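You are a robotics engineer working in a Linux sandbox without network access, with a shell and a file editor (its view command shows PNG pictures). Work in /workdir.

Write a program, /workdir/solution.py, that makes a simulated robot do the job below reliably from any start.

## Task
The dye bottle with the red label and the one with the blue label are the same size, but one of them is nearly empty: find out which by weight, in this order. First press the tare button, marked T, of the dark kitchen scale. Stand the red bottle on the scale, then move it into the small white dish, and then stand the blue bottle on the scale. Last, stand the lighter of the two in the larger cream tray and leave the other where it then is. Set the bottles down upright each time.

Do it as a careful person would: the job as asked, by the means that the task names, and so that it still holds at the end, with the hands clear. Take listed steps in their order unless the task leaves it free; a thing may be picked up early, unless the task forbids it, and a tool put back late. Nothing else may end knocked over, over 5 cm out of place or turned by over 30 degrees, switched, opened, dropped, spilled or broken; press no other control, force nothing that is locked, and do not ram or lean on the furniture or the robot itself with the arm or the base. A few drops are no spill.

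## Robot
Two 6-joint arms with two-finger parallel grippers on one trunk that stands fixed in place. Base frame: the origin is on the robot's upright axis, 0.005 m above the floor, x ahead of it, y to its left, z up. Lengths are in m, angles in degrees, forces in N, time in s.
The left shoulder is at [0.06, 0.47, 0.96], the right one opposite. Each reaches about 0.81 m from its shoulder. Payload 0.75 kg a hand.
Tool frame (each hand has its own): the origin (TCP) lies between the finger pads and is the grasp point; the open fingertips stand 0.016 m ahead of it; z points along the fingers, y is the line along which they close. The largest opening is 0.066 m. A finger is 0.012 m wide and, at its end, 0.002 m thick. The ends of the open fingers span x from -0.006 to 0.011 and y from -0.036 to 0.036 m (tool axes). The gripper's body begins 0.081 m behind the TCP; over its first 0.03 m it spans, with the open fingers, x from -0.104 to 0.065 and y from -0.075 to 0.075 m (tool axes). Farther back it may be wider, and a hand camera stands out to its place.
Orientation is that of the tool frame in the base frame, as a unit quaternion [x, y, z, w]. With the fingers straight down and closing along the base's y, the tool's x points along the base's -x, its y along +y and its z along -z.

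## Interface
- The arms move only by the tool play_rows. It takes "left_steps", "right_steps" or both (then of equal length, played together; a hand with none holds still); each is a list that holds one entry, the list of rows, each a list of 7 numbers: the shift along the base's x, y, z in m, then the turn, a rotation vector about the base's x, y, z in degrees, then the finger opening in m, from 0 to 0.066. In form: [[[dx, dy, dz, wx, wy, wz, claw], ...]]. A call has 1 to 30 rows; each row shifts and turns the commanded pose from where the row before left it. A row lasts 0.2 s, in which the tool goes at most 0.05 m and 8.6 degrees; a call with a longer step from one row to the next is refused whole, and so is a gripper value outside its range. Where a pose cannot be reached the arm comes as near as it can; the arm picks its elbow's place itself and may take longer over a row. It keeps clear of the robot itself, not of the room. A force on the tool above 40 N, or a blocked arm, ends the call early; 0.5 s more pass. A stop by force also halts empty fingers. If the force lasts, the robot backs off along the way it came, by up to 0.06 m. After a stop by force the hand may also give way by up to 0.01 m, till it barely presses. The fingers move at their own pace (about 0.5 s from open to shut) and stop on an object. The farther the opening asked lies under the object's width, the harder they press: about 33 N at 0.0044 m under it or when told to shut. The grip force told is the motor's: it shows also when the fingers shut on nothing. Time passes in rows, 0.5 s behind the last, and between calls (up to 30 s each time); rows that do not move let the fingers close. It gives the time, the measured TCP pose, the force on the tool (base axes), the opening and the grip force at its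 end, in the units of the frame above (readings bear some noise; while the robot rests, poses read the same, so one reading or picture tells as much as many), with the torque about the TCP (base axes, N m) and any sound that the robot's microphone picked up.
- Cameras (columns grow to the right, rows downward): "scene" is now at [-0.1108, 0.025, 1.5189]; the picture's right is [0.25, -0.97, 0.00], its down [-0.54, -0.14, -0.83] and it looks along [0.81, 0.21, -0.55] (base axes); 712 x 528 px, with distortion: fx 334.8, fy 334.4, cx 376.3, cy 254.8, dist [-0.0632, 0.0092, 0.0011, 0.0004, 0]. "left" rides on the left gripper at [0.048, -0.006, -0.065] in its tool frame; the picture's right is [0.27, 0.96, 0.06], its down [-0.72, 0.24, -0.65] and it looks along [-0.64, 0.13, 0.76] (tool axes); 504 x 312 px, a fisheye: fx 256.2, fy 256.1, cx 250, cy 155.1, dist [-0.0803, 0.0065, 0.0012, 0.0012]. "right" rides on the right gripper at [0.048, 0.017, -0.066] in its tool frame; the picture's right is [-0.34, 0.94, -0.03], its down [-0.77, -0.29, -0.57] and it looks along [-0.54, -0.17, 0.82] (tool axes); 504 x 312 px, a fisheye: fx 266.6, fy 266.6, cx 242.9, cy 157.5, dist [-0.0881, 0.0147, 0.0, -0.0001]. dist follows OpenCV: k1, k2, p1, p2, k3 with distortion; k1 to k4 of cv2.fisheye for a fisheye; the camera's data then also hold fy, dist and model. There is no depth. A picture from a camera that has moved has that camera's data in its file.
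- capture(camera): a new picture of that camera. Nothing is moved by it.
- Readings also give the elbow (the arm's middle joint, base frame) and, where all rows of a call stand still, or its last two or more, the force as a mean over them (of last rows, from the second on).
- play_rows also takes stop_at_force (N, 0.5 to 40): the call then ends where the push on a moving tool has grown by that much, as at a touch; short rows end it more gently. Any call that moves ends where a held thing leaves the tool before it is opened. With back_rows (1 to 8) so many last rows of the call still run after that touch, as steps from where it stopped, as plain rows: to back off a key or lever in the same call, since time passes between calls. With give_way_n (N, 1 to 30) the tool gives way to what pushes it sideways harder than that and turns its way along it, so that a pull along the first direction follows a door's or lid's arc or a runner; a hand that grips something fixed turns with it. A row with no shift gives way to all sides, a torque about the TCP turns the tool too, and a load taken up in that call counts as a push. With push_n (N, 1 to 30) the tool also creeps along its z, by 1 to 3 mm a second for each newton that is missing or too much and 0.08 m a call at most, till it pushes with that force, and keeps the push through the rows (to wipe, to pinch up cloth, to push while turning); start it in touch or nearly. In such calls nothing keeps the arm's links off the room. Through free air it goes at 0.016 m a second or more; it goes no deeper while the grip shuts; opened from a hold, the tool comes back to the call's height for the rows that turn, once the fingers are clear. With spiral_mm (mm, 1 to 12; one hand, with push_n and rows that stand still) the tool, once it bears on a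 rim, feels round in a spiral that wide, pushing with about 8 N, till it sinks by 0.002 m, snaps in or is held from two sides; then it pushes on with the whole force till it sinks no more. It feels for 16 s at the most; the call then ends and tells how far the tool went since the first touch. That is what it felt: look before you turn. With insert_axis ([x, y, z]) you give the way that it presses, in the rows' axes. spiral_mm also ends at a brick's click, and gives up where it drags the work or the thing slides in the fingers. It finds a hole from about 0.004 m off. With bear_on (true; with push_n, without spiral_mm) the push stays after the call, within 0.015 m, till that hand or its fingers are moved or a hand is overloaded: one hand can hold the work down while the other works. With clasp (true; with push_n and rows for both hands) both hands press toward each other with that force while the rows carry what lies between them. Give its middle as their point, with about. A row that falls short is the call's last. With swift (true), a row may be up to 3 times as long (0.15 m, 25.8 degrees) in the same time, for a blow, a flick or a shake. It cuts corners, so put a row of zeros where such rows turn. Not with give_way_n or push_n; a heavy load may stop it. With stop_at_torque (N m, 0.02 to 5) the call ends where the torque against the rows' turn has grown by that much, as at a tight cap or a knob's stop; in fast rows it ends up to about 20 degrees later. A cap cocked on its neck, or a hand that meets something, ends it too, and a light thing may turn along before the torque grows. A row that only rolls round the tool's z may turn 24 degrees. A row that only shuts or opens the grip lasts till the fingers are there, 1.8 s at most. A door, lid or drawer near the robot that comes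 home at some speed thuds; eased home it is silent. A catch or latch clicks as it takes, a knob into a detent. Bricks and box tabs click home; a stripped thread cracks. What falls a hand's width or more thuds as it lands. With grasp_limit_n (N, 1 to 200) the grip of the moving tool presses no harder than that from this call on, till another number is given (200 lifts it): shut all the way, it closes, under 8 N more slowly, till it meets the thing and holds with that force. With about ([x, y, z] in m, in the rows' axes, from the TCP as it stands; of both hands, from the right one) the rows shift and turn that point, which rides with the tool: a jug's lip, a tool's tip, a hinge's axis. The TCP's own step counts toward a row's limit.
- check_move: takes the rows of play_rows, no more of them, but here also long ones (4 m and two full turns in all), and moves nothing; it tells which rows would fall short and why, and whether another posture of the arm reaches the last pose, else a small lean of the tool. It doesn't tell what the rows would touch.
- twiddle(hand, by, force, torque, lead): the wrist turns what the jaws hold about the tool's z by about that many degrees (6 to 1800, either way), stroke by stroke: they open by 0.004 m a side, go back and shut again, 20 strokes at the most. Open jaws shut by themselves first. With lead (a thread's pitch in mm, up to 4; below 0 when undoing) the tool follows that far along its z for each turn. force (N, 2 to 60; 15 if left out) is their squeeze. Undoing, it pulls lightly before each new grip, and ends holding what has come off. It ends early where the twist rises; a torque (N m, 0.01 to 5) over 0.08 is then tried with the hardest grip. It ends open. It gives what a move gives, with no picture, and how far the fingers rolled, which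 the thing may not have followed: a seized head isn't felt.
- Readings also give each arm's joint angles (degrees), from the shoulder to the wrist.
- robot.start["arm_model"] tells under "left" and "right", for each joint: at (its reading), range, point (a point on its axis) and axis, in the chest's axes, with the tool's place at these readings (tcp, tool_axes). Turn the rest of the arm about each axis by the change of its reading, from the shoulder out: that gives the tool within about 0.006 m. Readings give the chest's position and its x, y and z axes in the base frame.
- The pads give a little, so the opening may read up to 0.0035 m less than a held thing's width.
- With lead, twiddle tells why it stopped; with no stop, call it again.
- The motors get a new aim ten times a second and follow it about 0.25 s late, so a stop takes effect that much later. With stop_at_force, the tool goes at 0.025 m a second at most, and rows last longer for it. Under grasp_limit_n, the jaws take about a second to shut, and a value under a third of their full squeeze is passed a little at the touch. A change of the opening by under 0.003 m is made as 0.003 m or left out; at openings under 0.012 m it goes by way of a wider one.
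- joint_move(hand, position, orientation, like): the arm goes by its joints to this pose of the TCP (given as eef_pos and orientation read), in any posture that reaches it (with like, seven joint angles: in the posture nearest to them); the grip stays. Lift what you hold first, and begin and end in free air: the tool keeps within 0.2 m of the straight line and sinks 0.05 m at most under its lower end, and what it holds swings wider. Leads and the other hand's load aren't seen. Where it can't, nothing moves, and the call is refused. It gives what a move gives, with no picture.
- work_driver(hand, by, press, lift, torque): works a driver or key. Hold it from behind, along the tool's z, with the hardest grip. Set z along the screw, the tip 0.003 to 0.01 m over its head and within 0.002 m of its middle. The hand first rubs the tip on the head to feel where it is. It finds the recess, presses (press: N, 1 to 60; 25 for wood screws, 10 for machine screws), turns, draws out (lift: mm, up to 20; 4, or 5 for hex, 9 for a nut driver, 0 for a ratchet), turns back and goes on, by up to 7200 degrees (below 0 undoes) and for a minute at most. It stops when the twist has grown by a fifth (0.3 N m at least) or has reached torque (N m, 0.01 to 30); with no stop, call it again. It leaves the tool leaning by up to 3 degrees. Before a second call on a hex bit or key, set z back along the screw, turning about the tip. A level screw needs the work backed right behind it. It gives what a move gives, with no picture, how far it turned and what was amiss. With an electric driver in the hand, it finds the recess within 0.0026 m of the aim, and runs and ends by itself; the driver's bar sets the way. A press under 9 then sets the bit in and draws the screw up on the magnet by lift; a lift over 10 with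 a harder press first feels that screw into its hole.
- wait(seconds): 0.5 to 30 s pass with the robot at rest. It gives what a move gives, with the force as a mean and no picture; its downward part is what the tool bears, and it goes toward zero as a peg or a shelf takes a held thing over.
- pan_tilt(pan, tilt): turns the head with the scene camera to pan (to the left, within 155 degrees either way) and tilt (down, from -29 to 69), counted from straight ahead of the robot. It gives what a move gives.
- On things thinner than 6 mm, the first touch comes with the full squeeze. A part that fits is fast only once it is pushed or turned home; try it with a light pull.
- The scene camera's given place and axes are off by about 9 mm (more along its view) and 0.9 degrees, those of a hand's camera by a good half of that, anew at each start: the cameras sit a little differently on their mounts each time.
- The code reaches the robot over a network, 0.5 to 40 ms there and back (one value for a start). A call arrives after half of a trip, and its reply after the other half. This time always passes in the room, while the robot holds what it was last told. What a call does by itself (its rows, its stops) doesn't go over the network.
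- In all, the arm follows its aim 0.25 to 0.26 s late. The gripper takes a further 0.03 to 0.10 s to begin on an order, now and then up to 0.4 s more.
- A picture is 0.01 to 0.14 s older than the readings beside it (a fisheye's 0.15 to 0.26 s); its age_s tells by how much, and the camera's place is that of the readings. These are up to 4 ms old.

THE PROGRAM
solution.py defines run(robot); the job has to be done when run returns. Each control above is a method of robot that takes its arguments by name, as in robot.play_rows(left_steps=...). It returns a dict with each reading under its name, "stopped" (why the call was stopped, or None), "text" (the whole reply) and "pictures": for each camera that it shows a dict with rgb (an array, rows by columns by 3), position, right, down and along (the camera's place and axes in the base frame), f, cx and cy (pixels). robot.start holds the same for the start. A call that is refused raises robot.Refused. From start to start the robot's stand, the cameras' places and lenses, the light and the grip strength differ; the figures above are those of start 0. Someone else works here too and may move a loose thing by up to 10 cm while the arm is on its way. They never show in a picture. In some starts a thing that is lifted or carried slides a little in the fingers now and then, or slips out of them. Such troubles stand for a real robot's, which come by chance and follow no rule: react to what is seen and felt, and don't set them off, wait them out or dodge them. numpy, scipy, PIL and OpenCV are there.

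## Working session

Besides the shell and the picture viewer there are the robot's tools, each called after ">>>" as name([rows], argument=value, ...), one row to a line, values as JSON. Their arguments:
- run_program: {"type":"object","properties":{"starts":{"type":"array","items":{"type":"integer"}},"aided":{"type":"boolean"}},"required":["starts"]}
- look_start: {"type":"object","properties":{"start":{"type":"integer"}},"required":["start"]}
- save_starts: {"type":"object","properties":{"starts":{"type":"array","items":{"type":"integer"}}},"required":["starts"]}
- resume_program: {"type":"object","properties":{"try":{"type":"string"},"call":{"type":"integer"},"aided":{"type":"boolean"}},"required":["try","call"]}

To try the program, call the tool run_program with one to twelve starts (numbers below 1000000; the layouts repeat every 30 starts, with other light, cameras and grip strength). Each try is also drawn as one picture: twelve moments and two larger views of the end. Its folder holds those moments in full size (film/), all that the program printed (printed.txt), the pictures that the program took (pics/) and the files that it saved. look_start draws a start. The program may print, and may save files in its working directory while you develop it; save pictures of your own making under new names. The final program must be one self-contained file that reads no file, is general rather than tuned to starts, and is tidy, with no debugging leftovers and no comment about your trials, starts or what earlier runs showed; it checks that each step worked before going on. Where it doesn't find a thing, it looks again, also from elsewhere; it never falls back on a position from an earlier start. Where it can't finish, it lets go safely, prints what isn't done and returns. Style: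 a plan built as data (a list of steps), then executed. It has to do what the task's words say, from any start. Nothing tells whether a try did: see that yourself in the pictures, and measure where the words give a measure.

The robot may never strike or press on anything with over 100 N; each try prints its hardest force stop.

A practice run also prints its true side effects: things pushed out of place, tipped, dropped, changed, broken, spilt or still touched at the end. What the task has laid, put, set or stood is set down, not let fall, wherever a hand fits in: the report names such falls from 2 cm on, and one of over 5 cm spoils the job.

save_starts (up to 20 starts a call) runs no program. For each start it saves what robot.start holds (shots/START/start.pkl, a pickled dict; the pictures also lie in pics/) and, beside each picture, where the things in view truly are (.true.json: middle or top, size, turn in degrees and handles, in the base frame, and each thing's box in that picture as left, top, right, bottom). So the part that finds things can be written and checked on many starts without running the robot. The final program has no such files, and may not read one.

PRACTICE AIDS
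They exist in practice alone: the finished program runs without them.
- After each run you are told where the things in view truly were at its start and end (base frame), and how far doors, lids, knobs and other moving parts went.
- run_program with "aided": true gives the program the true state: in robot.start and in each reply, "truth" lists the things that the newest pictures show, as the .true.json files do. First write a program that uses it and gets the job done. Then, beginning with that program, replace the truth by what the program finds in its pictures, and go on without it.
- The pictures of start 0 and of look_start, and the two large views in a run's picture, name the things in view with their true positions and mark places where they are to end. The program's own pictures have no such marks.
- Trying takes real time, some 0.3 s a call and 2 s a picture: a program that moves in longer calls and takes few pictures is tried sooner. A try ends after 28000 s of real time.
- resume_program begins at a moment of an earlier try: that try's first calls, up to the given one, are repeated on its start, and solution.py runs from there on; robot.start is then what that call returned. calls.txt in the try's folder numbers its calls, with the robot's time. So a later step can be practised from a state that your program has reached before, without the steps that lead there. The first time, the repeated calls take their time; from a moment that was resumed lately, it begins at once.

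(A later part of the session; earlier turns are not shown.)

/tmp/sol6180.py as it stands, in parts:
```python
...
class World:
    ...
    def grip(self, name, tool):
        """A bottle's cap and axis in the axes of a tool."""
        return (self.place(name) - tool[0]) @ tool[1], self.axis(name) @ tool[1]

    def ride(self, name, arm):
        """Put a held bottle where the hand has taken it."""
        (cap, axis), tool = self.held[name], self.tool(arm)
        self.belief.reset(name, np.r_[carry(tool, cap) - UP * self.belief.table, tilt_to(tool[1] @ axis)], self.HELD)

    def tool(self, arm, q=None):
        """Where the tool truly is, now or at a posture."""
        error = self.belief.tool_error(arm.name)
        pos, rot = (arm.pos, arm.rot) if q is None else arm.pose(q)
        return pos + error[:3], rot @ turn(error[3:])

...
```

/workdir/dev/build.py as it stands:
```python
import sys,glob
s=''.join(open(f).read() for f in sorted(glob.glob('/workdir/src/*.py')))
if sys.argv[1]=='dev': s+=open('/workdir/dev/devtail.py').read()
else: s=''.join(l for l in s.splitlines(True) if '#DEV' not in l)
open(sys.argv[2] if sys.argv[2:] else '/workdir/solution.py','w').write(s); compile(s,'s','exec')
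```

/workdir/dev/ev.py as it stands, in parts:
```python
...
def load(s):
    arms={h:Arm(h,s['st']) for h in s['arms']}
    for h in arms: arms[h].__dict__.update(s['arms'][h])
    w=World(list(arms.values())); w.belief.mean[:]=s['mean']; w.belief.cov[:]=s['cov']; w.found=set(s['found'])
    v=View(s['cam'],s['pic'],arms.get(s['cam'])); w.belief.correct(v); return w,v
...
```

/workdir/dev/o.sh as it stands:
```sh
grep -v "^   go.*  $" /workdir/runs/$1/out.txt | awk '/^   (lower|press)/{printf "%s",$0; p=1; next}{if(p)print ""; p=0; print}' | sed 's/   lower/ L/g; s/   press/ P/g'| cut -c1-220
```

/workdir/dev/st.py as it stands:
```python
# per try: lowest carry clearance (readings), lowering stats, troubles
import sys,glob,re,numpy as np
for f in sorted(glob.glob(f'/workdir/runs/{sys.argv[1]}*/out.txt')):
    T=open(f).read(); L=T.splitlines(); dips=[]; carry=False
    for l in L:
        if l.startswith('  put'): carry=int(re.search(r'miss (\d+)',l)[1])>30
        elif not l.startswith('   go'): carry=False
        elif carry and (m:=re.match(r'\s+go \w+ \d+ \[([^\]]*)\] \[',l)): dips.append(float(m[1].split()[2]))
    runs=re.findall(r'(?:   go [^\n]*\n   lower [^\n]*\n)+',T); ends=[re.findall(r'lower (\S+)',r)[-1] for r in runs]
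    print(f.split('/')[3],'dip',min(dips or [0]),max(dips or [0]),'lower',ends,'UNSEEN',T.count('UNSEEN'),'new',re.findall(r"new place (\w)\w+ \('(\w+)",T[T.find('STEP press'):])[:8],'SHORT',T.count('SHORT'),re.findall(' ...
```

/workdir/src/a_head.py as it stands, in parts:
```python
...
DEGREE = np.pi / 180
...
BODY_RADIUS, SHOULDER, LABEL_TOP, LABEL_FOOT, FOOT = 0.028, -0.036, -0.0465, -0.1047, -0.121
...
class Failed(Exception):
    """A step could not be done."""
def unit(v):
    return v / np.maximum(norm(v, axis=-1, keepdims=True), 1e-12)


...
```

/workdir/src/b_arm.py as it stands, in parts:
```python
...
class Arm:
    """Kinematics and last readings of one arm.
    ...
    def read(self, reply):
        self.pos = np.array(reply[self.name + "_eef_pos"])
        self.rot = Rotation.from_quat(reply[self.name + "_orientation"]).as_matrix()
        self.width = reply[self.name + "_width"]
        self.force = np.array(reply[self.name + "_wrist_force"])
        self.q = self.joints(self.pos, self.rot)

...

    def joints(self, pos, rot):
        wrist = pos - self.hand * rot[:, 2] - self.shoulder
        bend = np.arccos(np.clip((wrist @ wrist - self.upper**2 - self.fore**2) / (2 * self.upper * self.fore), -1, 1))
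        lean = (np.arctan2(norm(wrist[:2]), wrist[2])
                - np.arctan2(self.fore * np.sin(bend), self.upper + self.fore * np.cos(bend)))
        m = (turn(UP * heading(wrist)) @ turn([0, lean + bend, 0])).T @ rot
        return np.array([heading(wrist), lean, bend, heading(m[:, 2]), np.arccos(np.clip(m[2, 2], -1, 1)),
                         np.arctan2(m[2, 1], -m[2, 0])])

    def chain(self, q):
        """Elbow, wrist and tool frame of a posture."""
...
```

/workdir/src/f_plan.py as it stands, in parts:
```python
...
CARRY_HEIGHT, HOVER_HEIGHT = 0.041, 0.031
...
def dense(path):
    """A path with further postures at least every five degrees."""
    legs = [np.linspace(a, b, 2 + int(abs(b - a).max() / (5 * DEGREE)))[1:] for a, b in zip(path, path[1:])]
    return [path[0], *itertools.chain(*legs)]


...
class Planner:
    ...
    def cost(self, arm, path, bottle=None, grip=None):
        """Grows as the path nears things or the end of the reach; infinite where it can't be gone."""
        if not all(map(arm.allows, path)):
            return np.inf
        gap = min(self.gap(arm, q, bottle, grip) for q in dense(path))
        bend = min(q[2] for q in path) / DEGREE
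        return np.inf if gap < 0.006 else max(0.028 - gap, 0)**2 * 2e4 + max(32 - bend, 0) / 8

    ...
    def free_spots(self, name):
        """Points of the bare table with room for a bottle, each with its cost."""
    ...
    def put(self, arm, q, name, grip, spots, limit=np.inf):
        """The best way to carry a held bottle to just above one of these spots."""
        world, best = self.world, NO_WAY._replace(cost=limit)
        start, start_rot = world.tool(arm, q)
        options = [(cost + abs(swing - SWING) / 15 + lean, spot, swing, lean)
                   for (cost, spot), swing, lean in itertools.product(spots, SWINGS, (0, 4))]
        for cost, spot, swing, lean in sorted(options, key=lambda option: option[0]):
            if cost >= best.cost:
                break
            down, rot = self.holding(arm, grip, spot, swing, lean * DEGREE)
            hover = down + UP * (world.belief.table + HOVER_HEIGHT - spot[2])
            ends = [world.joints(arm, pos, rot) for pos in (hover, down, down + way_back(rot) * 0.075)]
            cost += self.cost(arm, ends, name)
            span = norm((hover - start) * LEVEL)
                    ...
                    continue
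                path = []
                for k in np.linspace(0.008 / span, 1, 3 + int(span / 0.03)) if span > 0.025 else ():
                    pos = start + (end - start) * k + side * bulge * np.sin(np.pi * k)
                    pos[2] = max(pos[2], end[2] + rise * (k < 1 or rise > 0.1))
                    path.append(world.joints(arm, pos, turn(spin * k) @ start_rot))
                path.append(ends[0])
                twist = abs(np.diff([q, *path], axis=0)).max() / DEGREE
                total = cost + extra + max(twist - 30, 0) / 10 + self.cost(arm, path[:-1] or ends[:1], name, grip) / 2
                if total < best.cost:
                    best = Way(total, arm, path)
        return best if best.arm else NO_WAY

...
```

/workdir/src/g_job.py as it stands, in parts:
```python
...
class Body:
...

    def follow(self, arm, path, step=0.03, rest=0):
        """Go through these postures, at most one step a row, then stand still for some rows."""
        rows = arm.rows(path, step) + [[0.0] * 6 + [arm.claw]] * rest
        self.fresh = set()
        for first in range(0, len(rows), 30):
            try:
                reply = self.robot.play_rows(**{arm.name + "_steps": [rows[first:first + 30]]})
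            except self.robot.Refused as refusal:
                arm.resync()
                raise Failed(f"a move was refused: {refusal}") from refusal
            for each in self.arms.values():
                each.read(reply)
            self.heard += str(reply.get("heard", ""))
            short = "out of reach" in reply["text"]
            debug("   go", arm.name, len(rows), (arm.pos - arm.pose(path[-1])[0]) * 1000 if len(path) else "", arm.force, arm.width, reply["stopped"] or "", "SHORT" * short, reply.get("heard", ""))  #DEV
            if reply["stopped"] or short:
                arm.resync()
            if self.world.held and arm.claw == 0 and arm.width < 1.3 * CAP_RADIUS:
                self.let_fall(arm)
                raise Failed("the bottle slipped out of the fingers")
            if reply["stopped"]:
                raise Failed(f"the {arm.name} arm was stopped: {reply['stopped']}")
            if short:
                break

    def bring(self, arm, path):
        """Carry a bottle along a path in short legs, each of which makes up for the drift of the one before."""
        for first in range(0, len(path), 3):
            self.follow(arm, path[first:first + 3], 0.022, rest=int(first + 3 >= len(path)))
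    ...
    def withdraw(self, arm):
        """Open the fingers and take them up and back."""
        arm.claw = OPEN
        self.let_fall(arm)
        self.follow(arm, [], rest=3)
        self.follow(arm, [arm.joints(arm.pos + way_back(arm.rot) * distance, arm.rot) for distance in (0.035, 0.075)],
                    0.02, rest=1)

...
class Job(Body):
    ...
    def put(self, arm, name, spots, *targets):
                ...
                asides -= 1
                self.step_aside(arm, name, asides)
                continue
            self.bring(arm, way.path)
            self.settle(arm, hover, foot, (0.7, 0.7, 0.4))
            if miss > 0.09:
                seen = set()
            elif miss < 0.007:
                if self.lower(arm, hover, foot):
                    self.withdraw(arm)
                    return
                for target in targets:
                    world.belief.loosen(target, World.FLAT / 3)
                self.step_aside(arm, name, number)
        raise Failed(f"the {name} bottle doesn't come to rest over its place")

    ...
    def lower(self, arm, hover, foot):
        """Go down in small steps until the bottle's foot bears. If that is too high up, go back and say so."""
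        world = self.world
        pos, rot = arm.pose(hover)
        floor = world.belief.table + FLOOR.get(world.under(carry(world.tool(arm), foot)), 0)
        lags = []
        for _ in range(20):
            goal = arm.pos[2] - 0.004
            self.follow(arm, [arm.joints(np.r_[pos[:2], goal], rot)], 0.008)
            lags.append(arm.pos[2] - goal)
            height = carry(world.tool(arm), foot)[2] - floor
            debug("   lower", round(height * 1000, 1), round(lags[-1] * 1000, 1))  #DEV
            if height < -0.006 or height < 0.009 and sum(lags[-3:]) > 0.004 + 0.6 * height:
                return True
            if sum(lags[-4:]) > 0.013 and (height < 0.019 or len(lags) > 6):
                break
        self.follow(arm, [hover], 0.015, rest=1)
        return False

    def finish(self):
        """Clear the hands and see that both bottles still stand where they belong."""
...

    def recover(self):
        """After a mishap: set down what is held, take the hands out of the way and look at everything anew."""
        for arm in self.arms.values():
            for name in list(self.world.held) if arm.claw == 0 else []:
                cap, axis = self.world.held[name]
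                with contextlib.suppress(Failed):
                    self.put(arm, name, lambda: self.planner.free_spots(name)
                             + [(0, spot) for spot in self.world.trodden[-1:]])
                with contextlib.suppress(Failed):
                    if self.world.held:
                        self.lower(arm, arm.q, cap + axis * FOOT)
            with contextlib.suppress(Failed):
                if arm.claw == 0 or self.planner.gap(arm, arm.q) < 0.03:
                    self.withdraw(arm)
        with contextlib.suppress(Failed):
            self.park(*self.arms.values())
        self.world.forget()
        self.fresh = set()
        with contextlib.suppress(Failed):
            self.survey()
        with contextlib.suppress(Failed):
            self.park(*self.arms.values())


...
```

```bash
cd /workdir && python3 - <<'E'
import re
def sub(f,a,b):
    s=open(f).read(); assert s.count(a)==1,(f,a,s.count(a)); open(f,'w').write(s.replace(a,b))
g='src/g_job.py'
sub(g,'''    def follow(self, arm, path, step=0.03, rest=0):
        """Go through these postures, at most one step a row, then stand still for some rows."""
        rows = arm.rows(path, step) + [[0.0] * 6 + [arm.claw]] * rest
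''','''    def follow(self, arm, path, step=0.03, rest=0, restarts=6):
        """Go through these postures, at most one step a row, then stand still for some rows."""
        trail = dense([arm.q, *path])
        rows = arm.rows(path, step) + [[0.0] * 6 + [arm.claw]] * rest
''')
sub(g,'''            if reply["stopped"]:
                raise Failed(f"the {arm.name} arm was stopped: {reply['stopped']}")
            if short:
                break
''','''            if reply["stopped"]:
                if not (restarts and "force" in reply["stopped"] and arm.feels_only_friction()):
                    raise Failed(f"the {arm.name} arm was stopped: {reply['stopped']}")
                passed = 1 + np.argmin(norm(trail - arm.q, axis=1))
                self.follow(arm, trail[passed:] or trail[-1:], 0.8 * step, rest, restarts - 1)
            if reply["stopped"] or short:
                break
''')
sub('src/b_arm.py','''    def joints(self, pos, rot):
''','''    def feels_only_friction(self):
        """In a nearly stretched arm the joints' friction reads as a large force along the arm."""
        out = unit(self.chain(self.q)[1] - self.shoulder)
        return self.q[2] < 60 * DEGREE and norm(np.cross(self.force, out)) < 20

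    def joints(self, pos, rot):
''')
sub(g,'''                if self.lower(arm, hover, foot):
                    self.withdraw(arm)
                    return
''','''                if self.lower(arm, hover, foot):
                    self.withdraw(arm)
                    return
                self.follow(arm, [hover], 0.015, rest=1)
''')
sub(g,'''        """Go down in small steps until the bottle's foot bears. If that is too high up, go back and say so."""''',
'''        """Go down in small steps until the bottle's foot bears, and say whether that is at the right height."""''')
sub(g,'''                break
        self.follow(arm, [hover], 0.015, rest=1)
        return False
''','''                break
        return False
''')
sub(g,'''    def recover(self):
        """After a mishap: set down what is held, take the hands out of the way and look at everything anew."""
        for arm in self.arms.values():
            for name in list(self.world.held) if arm.claw == 0 else []:
                cap, axis = self.world.held[name]
                with contextlib.suppress(Failed):
                    self.put(arm, name, lambda: self.planner.free_spots(name)
                             + [(0, spot) for spot in self.world.trodden[-1:]])
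                with contextlib.suppress(Failed):
                    if self.world.held:
                        self.lower(arm, arm.q, cap + axis * FOOT)
''','''    def unload(self, arm, name):
        """Set a held bottle down where it came from or on the bare table; failing that, on what is below it."""
        world = self.world
        world.ride(name, arm)
        free = self.planner.free_spots(name)
        back = [(0, spot) for spot in world.trodden[-1:]]
        for spots in (free + back, free, back):
            with contextlib.suppress(Failed):
                if name in world.held:
                    self.put(arm, name, spots.copy)
        with contextlib.suppress(Failed):
            if name in world.held:
                cap, axis = world.held[name]
                self.lower(arm, arm.q, cap + axis * FOOT)

    def recover(self):
        """After a mishap: set down what is held, take the hands out of the way and look at everything anew."""
        for arm in self.arms.values():
            for name in list(self.world.held) if arm.claw == 0 else []:
                self.unload(arm, name)
''')
f='src/f_plan.py'
sub(f,'''                total = cost + extra + max(twist - 30, 0) / 10 + self.cost(arm, path[:-1] or ends[:1], name, grip) / 2
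''','''                near = self.cost(arm, path[:-1], name, grip) if path[1:] else self.cost(arm, path, name, higher)
                total = cost + extra + max(twist - 30, 0) / 10 + near / 2
''')
sub(f,'''        start, start_rot = world.tool(arm, q)
''','''        start, start_rot = world.tool(arm, q)
        higher = grip[0] + grip[1] * (CARRY_HEIGHT - HOVER_HEIGHT), grip[1]
''')
E
python3 - <<'E'
# check friction criterion on all logged readings with bend<60
import sys,glob,pickle,numpy as np
sys.path.insert(0,'/workdir')
exec(open('/workdir/src/a_head.py').read()+open('/workdir/src/b_arm.py').read())
V=[]
for f in sorted(glob.glob('/workdir/runs/01[56]*/log.pkl')):
    L=pickle.load(open(f,'rb'))
    for a in ('left','right'):
        arm=Arm(a,L[0][2])
        for n,k,o in L:
            if a+'_steps' in k:
                arm.read(o)
                if norm(arm.force)>28: V.append(norm(np.cross(arm.force,unit(arm.chain(arm.q)[1]-arm.shoulder))))
                if o['stopped']: print(f.split('/')[3],arm.feels_only_friction(),V[-1],o['stopped'][:90])
print(len(V),np.percentile(V,[50,90,99,100]))
E
cd /workdir; python3 dev/build.py dev
```

```text
015_start50 False 3.2216563206655207 stopped in row 6 (right hand): the held thing left the tool; the commanded pose is now the
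016_start45 True 3.220972298943103 stopped in row 3 (left hand): the force on the tool passed its limit at 40 N (the readings
016_start45 True 1.6552817546015401 stopped in row 5 (left hand): the force on the tool passed its limit at 40 N (the readings
016_start53 True 2.7667268726467635 stopped in row 3 (left hand): the force on the tool passed its limit at 40 N (the readings
016_start54 True 8.817340183356501 stopped in row 4 (left hand): the held thing left the tool; the commanded pose is now the 
130 [ 5.6477852   9.04618308 13.0166663  14.62390651]
```

>>> run_program(starts=[45,53,59,60,61,62,64,66], aided=true)

```text
start 45: the program ran to its end; ended at 169 s after 148 calls; force stops 0; side effects: none; picture: runs/018_start45/film.png
truly, at the start (base frame, m): kitchen scale tare button middle [0.323, 0.098, 0.923], slid to -0.0 (shut 0.0, open 0.002); dye bottle middle [0.526, -0.057, 0.967], turned 145.0 degrees; kitchen scale pan top [0.437, 0.071, 0.922], turned -131.0 degrees; gem dish top [0.6, -0.004, 0.907], turned 131.0 degrees; dye bottle middle [0.474, 0.238, 0.967], turned 128.0 degrees; finished work tray top [0.576, 0.177, 0.907], turned 136.0 degrees; dye bottle cap middle [0.474, 0.238, 1.025], turned 128.0 degrees; dye bottle cap middle [0.526, -0.057, 1.025], turned 145.0 degrees; kitchen scale middle [0.424, 0.083, 0.913], turned -131.0 degrees; finished work tray middle [0.576, 0.177, 0.913], turned 136.0 degrees; gem dish middle [0.6, -0.004, 0.913], turned 131.0 degrees
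truly, at the end (base frame, m): kitchen scale tare button middle [0.323, 0.098, 0.923], slid to -0.0 (shut 0.0, open 0.002); dye bottle middle [0.576, 0.177, 0.971], turned 162.0 degrees; kitchen scale pan top [0.437, 0.071, 0.922], turned -131.0 degrees; gem dish top [0.6, -0.004, 0.907], turned 131.0 degrees; dye bottle middle [0.437, 0.072, 0.985], turned 110.0 degrees; finished work tray top [0.576, 0.177, 0.907], turned 136.0 degrees
truly, parts that move: kitchen scale tare button slides from 0 (shut) to 2 (open) mm: -0 at the start, -0 to 2 on the way, -0 at the end
The red bottle weighs 71 g.
The blue bottle weighs 196 g.
Done.

start 53: the program ran to its end; ended at 184 s after 150 calls; force stops 0; side effects: none; picture: runs/018_start53/film.png
truly, at the start (base frame, m): kitchen scale tare button middle [0.363, 0.104, 0.922], slid to -0.0 (shut 0.0, open 0.002); dye bottle middle [0.549, -0.078, 0.966], turned 121.0 degrees; kitchen scale pan top [0.474, 0.065, 0.921], turned -137.0 degrees; gem dish top [0.641, -0.01, 0.906], turned 139.0 degrees; dye bottle middle [0.54, 0.234, 0.966], turned 136.0 degrees; finished work tray top [0.631, 0.153, 0.906], turned 124.0 degrees; dye bottle cap middle [0.54, 0.234, 1.024], turned 136.0 degrees; dye bottle cap middle [0.549, -0.078, 1.024], turned 121.0 degrees; kitchen scale middle [0.462, 0.078, 0.912], turned -137.0 degrees; finished work tray middle [0.631, 0.153, 0.912], turned 124.0 degrees; gem dish middle [0.641, -0.01, 0.912], turned 139.0 degrees
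truly, at the end (base frame, m): kitchen scale tare button middle [0.363, 0.104, 0.922], slid to -0.0 (shut 0.0, open 0.002); dye bottle middle [0.631, 0.151, 0.97], turned 137.0 degrees; kitchen scale pan top [0.474, 0.065, 0.921], turned -137.0 degrees; gem dish top [0.641, -0.01, 0.906], turned 139.0 degrees; dye bottle middle [0.474, 0.064, 0.984], turned 118.0 degrees; finished work tray top [0.631, 0.153, 0.906], turned 124.0 degrees
truly, parts that move: kitchen scale tare button slides from 0 (shut) to 2 (open) mm: -0 at the start, -0 to 2 on the way, -0 at the end
The red bottle weighs 71 g.
The blue bottle weighs 196 g.
Done.

start 59: the program ran to its end; ended at 164 s after 142 calls; force stops 0; side effects: none; picture: runs/018_start59/film.png
truly, at the start (base frame, m): kitchen scale tare button middle [0.324, 0.147, 0.933], slid to -0.0 (shut 0.0, open 0.002); dye bottle middle [0.521, -0.019, 0.976], turned 125.0 degrees; kitchen scale pan top [0.437, 0.112, 0.931], turned -135.0 degrees; gem dish top [0.605, 0.031, 0.916], turned 153.0 degrees; dye bottle middle [0.491, 0.281, 0.976], turned 130.0 degrees; finished work tray top [0.593, 0.212, 0.916], turned 131.0 degrees; dye bottle cap middle [0.491, 0.281, 1.034], turned 130.0 degrees; kitchen scale middle [0.424, 0.124, 0.922], turned -135.0 degrees; dye bottle cap middle [0.521, -0.019, 1.034], turned 125.0 degrees; finished work tray middle [0.593, 0.212, 0.922], turned 131.0 degrees; gem dish middle [0.605, 0.031, 0.922], turned 153.0 degrees
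truly, at the end (base frame, m): kitchen scale tare button middle [0.324, 0.147, 0.933], slid to -0.0 (shut 0.0, open 0.002); dye bottle middle [0.593, 0.212, 0.98], turned 146.0 degrees; kitchen scale pan top [0.437, 0.112, 0.931], turned -135.0 degrees; gem dish top [0.605, 0.031, 0.916], turned 153.0 degrees; dye bottle middle [0.438, 0.113, 0.994], turned 110.0 degrees; finished work tray top [0.593, 0.212, 0.916], turned 131.0 degrees
truly, parts that move: kitchen scale tare button slides from 0 (shut) to 2 (open) mm: -0 at the start, -0 to 2 on the way, -0 at the end
The red bottle weighs 71 g.
The blue bottle weighs 196 g.
Done.

start 60: the program ran to its end; ended at 177 s after 150 calls; force stops 0; side effects: none; picture: runs/018_start60/film.png
truly, at the start (base frame, m): kitchen scale tare button middle [0.338, 0.173, 0.924], slid to -0.0 (shut 0.0, open 0.002); dye bottle middle [0.555, 0.006, 0.968], turned 119.0 degrees; kitchen scale pan top [0.45, 0.137, 0.923], turned -136.0 degrees; gem dish top [0.639, 0.083, 0.908], turned 144.0 degrees; dye bottle middle [0.5, 0.32, 0.968], turned 151.0 degrees; finished work tray top [0.582, 0.251, 0.908], turned 133.0 degrees; dye bottle cap middle [0.5, 0.32, 1.026], turned 151.0 degrees; kitchen scale middle [0.437, 0.15, 0.914], turned -136.0 degrees; dye bottle cap middle [0.555, 0.006, 1.026], turned 119.0 degrees; finished work tray middle [0.582, 0.251, 0.914], turned 133.0 degrees
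truly, at the end (base frame, m): kitchen scale tare button middle [0.338, 0.173, 0.924], slid to -0.0 (shut 0.0, open 0.002); dye bottle middle [0.577, 0.249, 0.972], turned 141.0 degrees; kitchen scale pan top [0.45, 0.137, 0.923], turned -136.0 degrees; gem dish top [0.639, 0.083, 0.908], turned 144.0 degrees; dye bottle middle [0.448, 0.136, 0.986], turned 129.0 degrees; finished work tray top [0.582, 0.251, 0.908], turned 133.0 degrees
truly, parts that move: kitchen scale tare button slides from 0 (shut) to 2 (open) mm: -0 at the start, -0 to 2 on the way, -0 at the end
The red bottle weighs 71 g.
The blue bottle weighs 196 g.
Done.

start 61: the program ran to its end; ended at 180 s after 146 calls; force stops 0; side effects: none; picture: runs/018_start61/film.png
truly, at the start (base frame, m): kitchen scale tare button middle [0.315, -0.188, 0.933], slid to -0.0 (shut 0.0, open 0.002); dye bottle middle [0.328, -0.448, 0.977], turned 93.0 degrees; kitchen scale pan top [0.371, -0.291, 0.932], turned -179.0 degrees; gem dish top [0.417, -0.479, 0.917], turned 99.0 degrees; dye bottle middle [0.54, -0.226, 0.977], turned 89.0 degrees; finished work tray top [0.542, -0.348, 0.917], turned 96.0 degrees; dye bottle cap middle [0.328, -0.448, 1.035], turned 93.0 degrees; kitchen scale middle [0.371, -0.273, 0.923], turned -179.0 degrees; gem dish middle [0.417, -0.479, 0.923], turned 99.0 degrees; dye bottle cap middle [0.54, -0.226, 1.035], turned 89.0 degrees; finished work tray middle [0.542, -0.348, 0.923], turned 96.0 degrees; dye bottle cap middle [0.604, -0.527, 1.035], turned 83.0 degrees; dye bottle middle [0.604, -0.527, 0.977], turned 83.0 degrees
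truly, at the end (base frame, m): kitchen scale tare button middle [0.315, -0.188, 0.933], slid to -0.0 (shut 0.0, open 0.002); dye bottle middle [0.544, -0.348, 0.981], turned 102.0 degrees; kitchen scale pan top [0.372, -0.291, 0.932], turned -179.0 degrees; gem dish top [0.417, -0.479, 0.917], turned 99.0 degrees; dye bottle middle [0.372, -0.289, 0.995], turned 92.0 degrees; finished work tray top [0.542, -0.348, 0.917], turned 96.0 degrees; gem dish middle [0.417, -0.479, 0.923], turned 99.0 degrees; dye bottle cap middle [0.604, -0.527, 1.035], turned 83.0 degrees; dye bottle cap middle [0.372, -0.289, 1.053], turned 92.0 degrees; dye bottle cap middle [0.544, -0.348, 1.039], turned 102.0 degrees; dye bottle middle [0.604, -0.527, 0.977], turned 83.0 degrees
truly, parts that move: kitchen scale tare button slides from 0 (shut) to 2 (open) mm: -0 at the start, -0 to 2 on the way, -0 at the end
The red bottle weighs 71 g.
The blue bottle weighs 196 g.
Done.

start 62: the program ran to its end; ended at 161 s after 140 calls; force stops 0; side effects: none; picture: runs/018_start62/film.png
truly, at the start (base frame, m): kitchen scale tare button middle [0.326, 0.168, 0.937], slid to -0.0 (shut 0.0, open 0.002); dye bottle middle [0.542, 0.007, 0.981], turned 128.0 degrees; kitchen scale pan top [0.439, 0.133, 0.936], turned -135.0 degrees; gem dish top [0.613, 0.065, 0.921], turned 132.0 degrees; dye bottle middle [0.472, 0.294, 0.981], turned 149.0 degrees; finished work tray top [0.576, 0.247, 0.921], turned 133.0 degrees; dye bottle cap middle [0.472, 0.294, 1.039], turned 149.0 degrees; kitchen scale middle [0.426, 0.146, 0.927], turned -135.0 degrees; dye bottle cap middle [0.542, 0.007, 1.039], turned 128.0 degrees; finished work tray middle [0.576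, 0.247, 0.927], turned 133.0 degrees; gem dish middle [0.613, 0.065, 0.927], turned 132.0 degrees
truly, at the end (base frame, m): kitchen scale tare button middle [0.326, 0.168, 0.937], slid to -0.0 (shut 0.0, open 0.002); dye bottle middle [0.574, 0.25, 0.985], turned 147.0 degrees; kitchen scale pan top [0.439, 0.133, 0.936], turned -135.0 degrees; gem dish top [0.613, 0.065, 0.921], turned 132.0 degrees; dye bottle middle [0.437, 0.132, 0.999], turned 130.0 degrees; finished work tray top [0.576, 0.247, 0.921], turned 133.0 degrees
truly, parts that move: kitchen scale tare button slides from 0 (shut) to 2 (open) mm: -0 at the start, -0 to 2 on the way, -0 at the end
The red bottle weighs 71 g.
The blue bottle weighs 196 g.
Done.

start 64: the program ran to its end; ended at 306 s after 198 calls; force stops 0; side effects: none; picture: runs/018_start64/film.png
truly, at the start (base frame, m): kitchen scale tare button middle [0.33, 0.141, 0.923], slid to -0.0 (shut 0.0, open 0.002); dye bottle middle [0.548, -0.016, 0.966], turned 151.0 degrees; kitchen scale pan top [0.445, 0.115, 0.922], turned -130.0 degrees; gem dish top [0.626, 0.033, 0.907], turned 135.0 degrees; dye bottle middle [0.489, 0.278, 0.966], turned 146.0 degrees; finished work tray top [0.597, 0.227, 0.907], turned 151.0 degrees; dye bottle cap middle [0.489, 0.278, 1.024], turned 146.0 degrees; kitchen scale middle [0.431, 0.127, 0.913], turned -130.0 degrees; dye bottle cap middle [0.548, -0.016, 1.024], turned 151.0 degrees; finished work tray middle [0.597, 0.227, 0.913], turned 151.0 degrees; gem dish middle [0.626, 0.033, 0.913], turned 135.0 degrees
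truly, at the end (base frame, m): kitchen scale tare button middle [0.33, 0.141, 0.923], slid to -0.0 (shut 0.0, open 0.002); dye bottle middle [0.597, 0.226, 0.97], turned -147.0 degrees; kitchen scale pan top [0.445, 0.115, 0.922], turned -130.0 degrees; gem dish top [0.626, 0.033, 0.907], turned 135.0 degrees; dye bottle middle [0.445, 0.115, 0.984], turned 127.0 degrees; finished work tray top [0.598, 0.227, 0.907], turned 151.0 degrees
truly, parts that move: kitchen scale tare button slides from 0 (shut) to 2 (open) mm: -0 at the start, -0 to 2 on the way, -0 at the end
Trouble with 'stand the red bottle on the scale and read its weight': the bottle slipped out of the fingers.
The red bottle weighs 71 g.
Trouble with 'move the red bottle into the dish': the bottle slipped out of the fingers.
The blue bottle weighs 196 g.
Done.

start 66: the program ran to its end; ended at 165 s after 141 calls; force stops 0; side effects: none; picture: runs/018_start66/film.png
truly, at the start (base frame, m): kitchen scale tare button middle [0.324, 0.2, 0.92], slid to -0.0 (shut 0.0, open 0.002); dye bottle middle [0.535, 0.048, 0.964], turned 152.0 degrees; kitchen scale pan top [0.432, 0.153, 0.919], turned -141.0 degrees; gem dish top [0.611, 0.098, 0.904], turned 144.0 degrees; dye bottle middle [0.483, 0.348, 0.964], turned 159.0 degrees; finished work tray top [0.572, 0.291, 0.904], turned 125.0 degrees; dye bottle cap middle [0.483, 0.348, 1.022], turned 159.0 degrees; kitchen scale middle [0.421, 0.167, 0.91], turned -141.0 degrees; finished work tray middle [0.572, 0.291, 0.91], turned 125.0 degrees; dye bottle cap middle [0.535, 0.048, 1.022], turned 152.0 degrees
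truly, at the end (base frame, m): kitchen scale tare button middle [0.324, 0.2, 0.92], slid to -0.0 (shut 0.0, open 0.002); dye bottle middle [0.572, 0.292, 0.968], turned 173.0 degrees; kitchen scale pan top [0.432, 0.153, 0.919], turned -141.0 degrees; gem dish top [0.611, 0.098, 0.904], turned 144.0 degrees; dye bottle middle [0.431, 0.153, 0.982], turned 136.0 degrees; finished work tray top [0.572, 0.291, 0.904], turned 125.0 degrees
truly, parts that move: kitchen scale tare button slides from 0 (shut) to 2 (open) mm: -0 at the start, -0 to 2 on the way, -0 at the end
The red bottle weighs 71 g.
The blue bottle weighs 196 g.
Done.
```

```bash
cd /workdir && python3 dev/st.py 018 | cut -c1-330; bash dev/o.sh 018_start64 | grep -v "new place" | sed -n '18,80p' | cut -c1-180
```

```text
018_start45 dip -13.2 10.9 lower ['-0.2', '7.4', '0.1', '0.4'] UNSEEN 0 new [('s', 'red'), ('s', 'red')] SHORT 0 []
018_start53 dip -6.7 2.6 lower ['-1.1', '7.8', '-1.8', '-3.3'] UNSEEN 0 new [('s', 'red'), ('s', 'red')] SHORT 0 []
018_start59 dip -9.2 4.1 lower ['-0.2', '-0.2', '-0.1', '0.0'] UNSEEN 0 new [('s', 'dish')] SHORT 0 []
018_start60 dip -2.8 3.8 lower ['-2.0', '-0.9', '-2.4', '-3.5'] UNSEEN 0 new [('l', 'red'), ('s', 'red'), ('l', 'blue'), ('s', 'red'), ('s', 'red')] SHORT 0 []
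018_start61 dip -6.4 3.3 lower ['-2.0', '0.8', '-0.5', '0.7'] UNSEEN 1 new [('r', 'red'), ('s', 'dish')] SHORT 0 []
018_start62 dip -3.0 3.2 lower ['0.8', '-0.9', '-2.0', '-0.4'] UNSEEN 0 new [('l', 'blue')] SHORT 0 []
018_start64 dip -8.9 4.3 lower ['-0.3', '2.4', '-0.0', '0.2'] UNSEEN 0 new [('l', 'dish'), ('s', 'scale'), ('s', 'red'), ('s', 'blue'), ('s', 'yellow'), ('s', 'tray'), ('s', 'dish'), ('s', 'scale')] SHORT 0 ['the bottle slipped out of the fingers', 'the bottle slipped out of the fingers']
018_start66 dip -1.7 2.8 lower ['-0.1', '2.0', '-1.6', '2.1'] UNSEEN 0 new [('s', 'dish'), ('l', 'blue')] SHORT 0 []
 look 67s left  S[1,4,4] B[0,4,5] [2, -1, -2, 1, -2, 4]
display 0 0.97 [1. 1.]
STEP stand the red bottle on the scale and read its weight
 look 67s scene  S[1,4,3] T[2,5,3] D[3,4,3] R[2,4,5] Y[3,6,4] 
  way red left 1.1 [ -39.8   48.    46.9  -31.3   34.1 -145.7] pitch 33.0
 look 72s left  R[2,5,5] [1, -3, -2, 0, -2, 4]
  way red left 0.3 [ -39.5   47.8   47.2  -31.3   34.1 -145.5] pitch 33.0
 look 73s left  R[2,5,5] [1, -3, -2, 1, -2, 4]
 look 76s shut  R[1,5,4]t0/1 
TROUBLE the bottle slipped out of the fingers
 look 86s scene  S T[19,-6,7] no-dish R B[16,-6,8] Y 
  way red left 2.7 [ -39.9   55.9   31.5  -24.    41.8 -150.2] pitch 35.0
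 look 94s left  R[3,5,8] [3, -3, 1, 1, -2, 3]
  way red left 0.8 [ -39.4   49.    45.2  -30.6   34.9 -145.6] pitch 33.0
 look 96s left  R[3,5,8] [3, -4, 1, 1, -2, 3]
 look 98s shut  R[3,5,8] 
 look 100s left  no-scale R[3,6,7] [2, -4, 1, 1, -1, 3]
 look 100s scene  S[3,6,7] T[6,6,7] no-dish R[3,5,7] B[4,6,7] 
  put red ('scale',) seen 0.2 miss 174 [ 1.8 -1.  -1.9] [ 47.    0.1 -32.8]
 look 107s left  S[3,5,6] R[3,6,8] Y[7,5,7] [2, -2, 1, 0, -1, 4]
 look 107s scene  S[3,6,6] no-tray D[3,5,6] R[3,5,7] Y[8,6,7] 
  put red ('scale',) seen 0.3 miss 2 [ 1.7 -0.7 -1.8] [ 46.8  -0.7 -33.1]
 L 12.6 1.9 L 7.5 -1.1 L 3.2 -0.3 L 0.1 0.9 L -0.3 3.6
 look 116s scene  S[3,6,6] no-tray D[3,5,6] R[5,6,6] B[3,6,7] Y[7,6,7] 
 look 116s left  S[3,6,6] D[3,5,6] R[3,5,7] Y[6,5,7] [2, -3, 1, 0, -2, 4]
display 71 0.97 [0.9 0.9]
 look 118s left  S[3,6,6] D[3,5,6] R[3,5,7] Y[5,5,7] [2, -3, 0, 0, -2, 4]
display 71 0.97 [0.9 0.9]
STEP move the red bottle into the dish
  way red left 1.7 [ -35.    14.7   94.7  -50.1   23.9 -124.2] pitch 33.0
 look 120s left  S[3,5,6] D[3,5,6] R[3,6,7] Y[5,5,7] [2, -3, 0, 0, -2, 4]
  way red left 1.6 [ -35.    14.7   94.6  -50.1   24.  -124.1] pitch 33.0
 look 122s left  S[3,6,6] D[3,5,6] R[3,6,7] Y[5,5,7] [2, -3, 1, 0, -2, 4]
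 look 125s shut  R[4,6,7] 
TROUBLE the bottle slipped out of the fingers
 look 134s scene  S no-tray D[14,-8,7] R B[16,-5,8] Y 
 look 134s scene  S no-tray D[13,-8,6] R B[16,-5,7] Y 
 look 134s scene  S no-tray D[13,-8,6] R B[16,-5,7] Y 
 look 139s scene  S no-tray D[11,-7,6] R B[13,-4,6] Y 
 look 144s left  S[2,1,5] no-tray D[2,0,5] B[2,1,7] Y[5,1,6] [3, -2, -1, 1, -1, 4]
 look 147s left  S[2,3,5] no-tray D[2,3,5] R[2,2,6] B[1,3,6] Y[3,3,7] [3, -4, 0, 0, -2, 4]
 look 158s left  S[0,3,5] no-tray D[0,2,5] R[0,2,5] [5, -1, 2, 1, 0, 3]
 look 170s left  S[0,3,5] no-tray D[0,2,5] R[0,2,6] B[0,3,6] Y[1,3,6] [2, -2, -1, 1, -1, 3]
 look 173s left  S[0,3,5] no-tray D[0,3,5] R[0,3,6] B[0,3,6] Y[1,3,6] [2, -3, -1, 0, -2, 4]
 look 183s left  S[0,3,5] no-tray D[-1,2,5] R[-1,2,6] [4, 0, 2, 1, 0, 3]
 look 196s scene  S no-tray D[0,2,5] R Y 
 look 199s scene  S no-tray D[0,2,5] R B[-1,2,6] Y 
 look 201s scene  S no-tray D[0,2,4] R B[-1,2,5] Y 
 look 203s scene  S no-tray D[-1,1,4] R B[-1,2,5] Y 
  way red left 2.6 [ -33.6   13.4   98.9  -65.3   23.2 -107.4] pitch 30.0
 look 208s left  S[0,2,4] D[0,2,4] R[0,1,5] Y[1,2,5] [-1, -6, -1, 0, -2, 4]
  way red left 1.8 [ -33.9   13.4   96.5  -51.1   23.8 -122.6] pitch 33.0
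 look 210s left  S[0,2,4] D[0,2,4] R[0,2,5] Y[1,3,5] [-1, -6, -1, 0, -2, 4]
 look 213s shut  R[0,2,5] 
 look 214s left  S[0,2,4] D[0,2,4] R[0,4,6]t7/0 Y[1,2,5] [-1, -7, -1, 0, -2, 4]
 look 214s scene  S[0,2,4] no-tray D[0,2,4] R[-1,3,6]t2/0 Y[1,2,5] 
  put red ('dish',) seen 2.1 miss 206 [ 0.9 -3.1 -4.2] [ 46.2  -2.3 -33.8]
 look 223s left  no-dish R[-1,4,6]t1/2 [0, -4, -1, 0, -1, 4]
 look 223s scene  S[0,2,4] T[-1,1,4] D[0,2,4] R[-1,3,6]t2/2 B[-1,2,5] 
  put red ('dish',) seen 1.5 miss 4 [ 0.7 -1.  -1.4] [ 47.1  -0.  -32.6]
 L 26.2 -0.9 L 23.9 1.7 L 19.4 -0.4 L 17.4 2.0 L 10.1 -3.3 L 7.1 0.9 L 3.3 0.2 L 2.3 3.1 L 2.4 4.1
 look 236s scene  S[0,2,4] T[-1,1,4] D[0,2,4] R[2,2,3] B[-1,3,5] Y[1,3,5] 
STEP stand the blue bottle on the scale and read its weight
```

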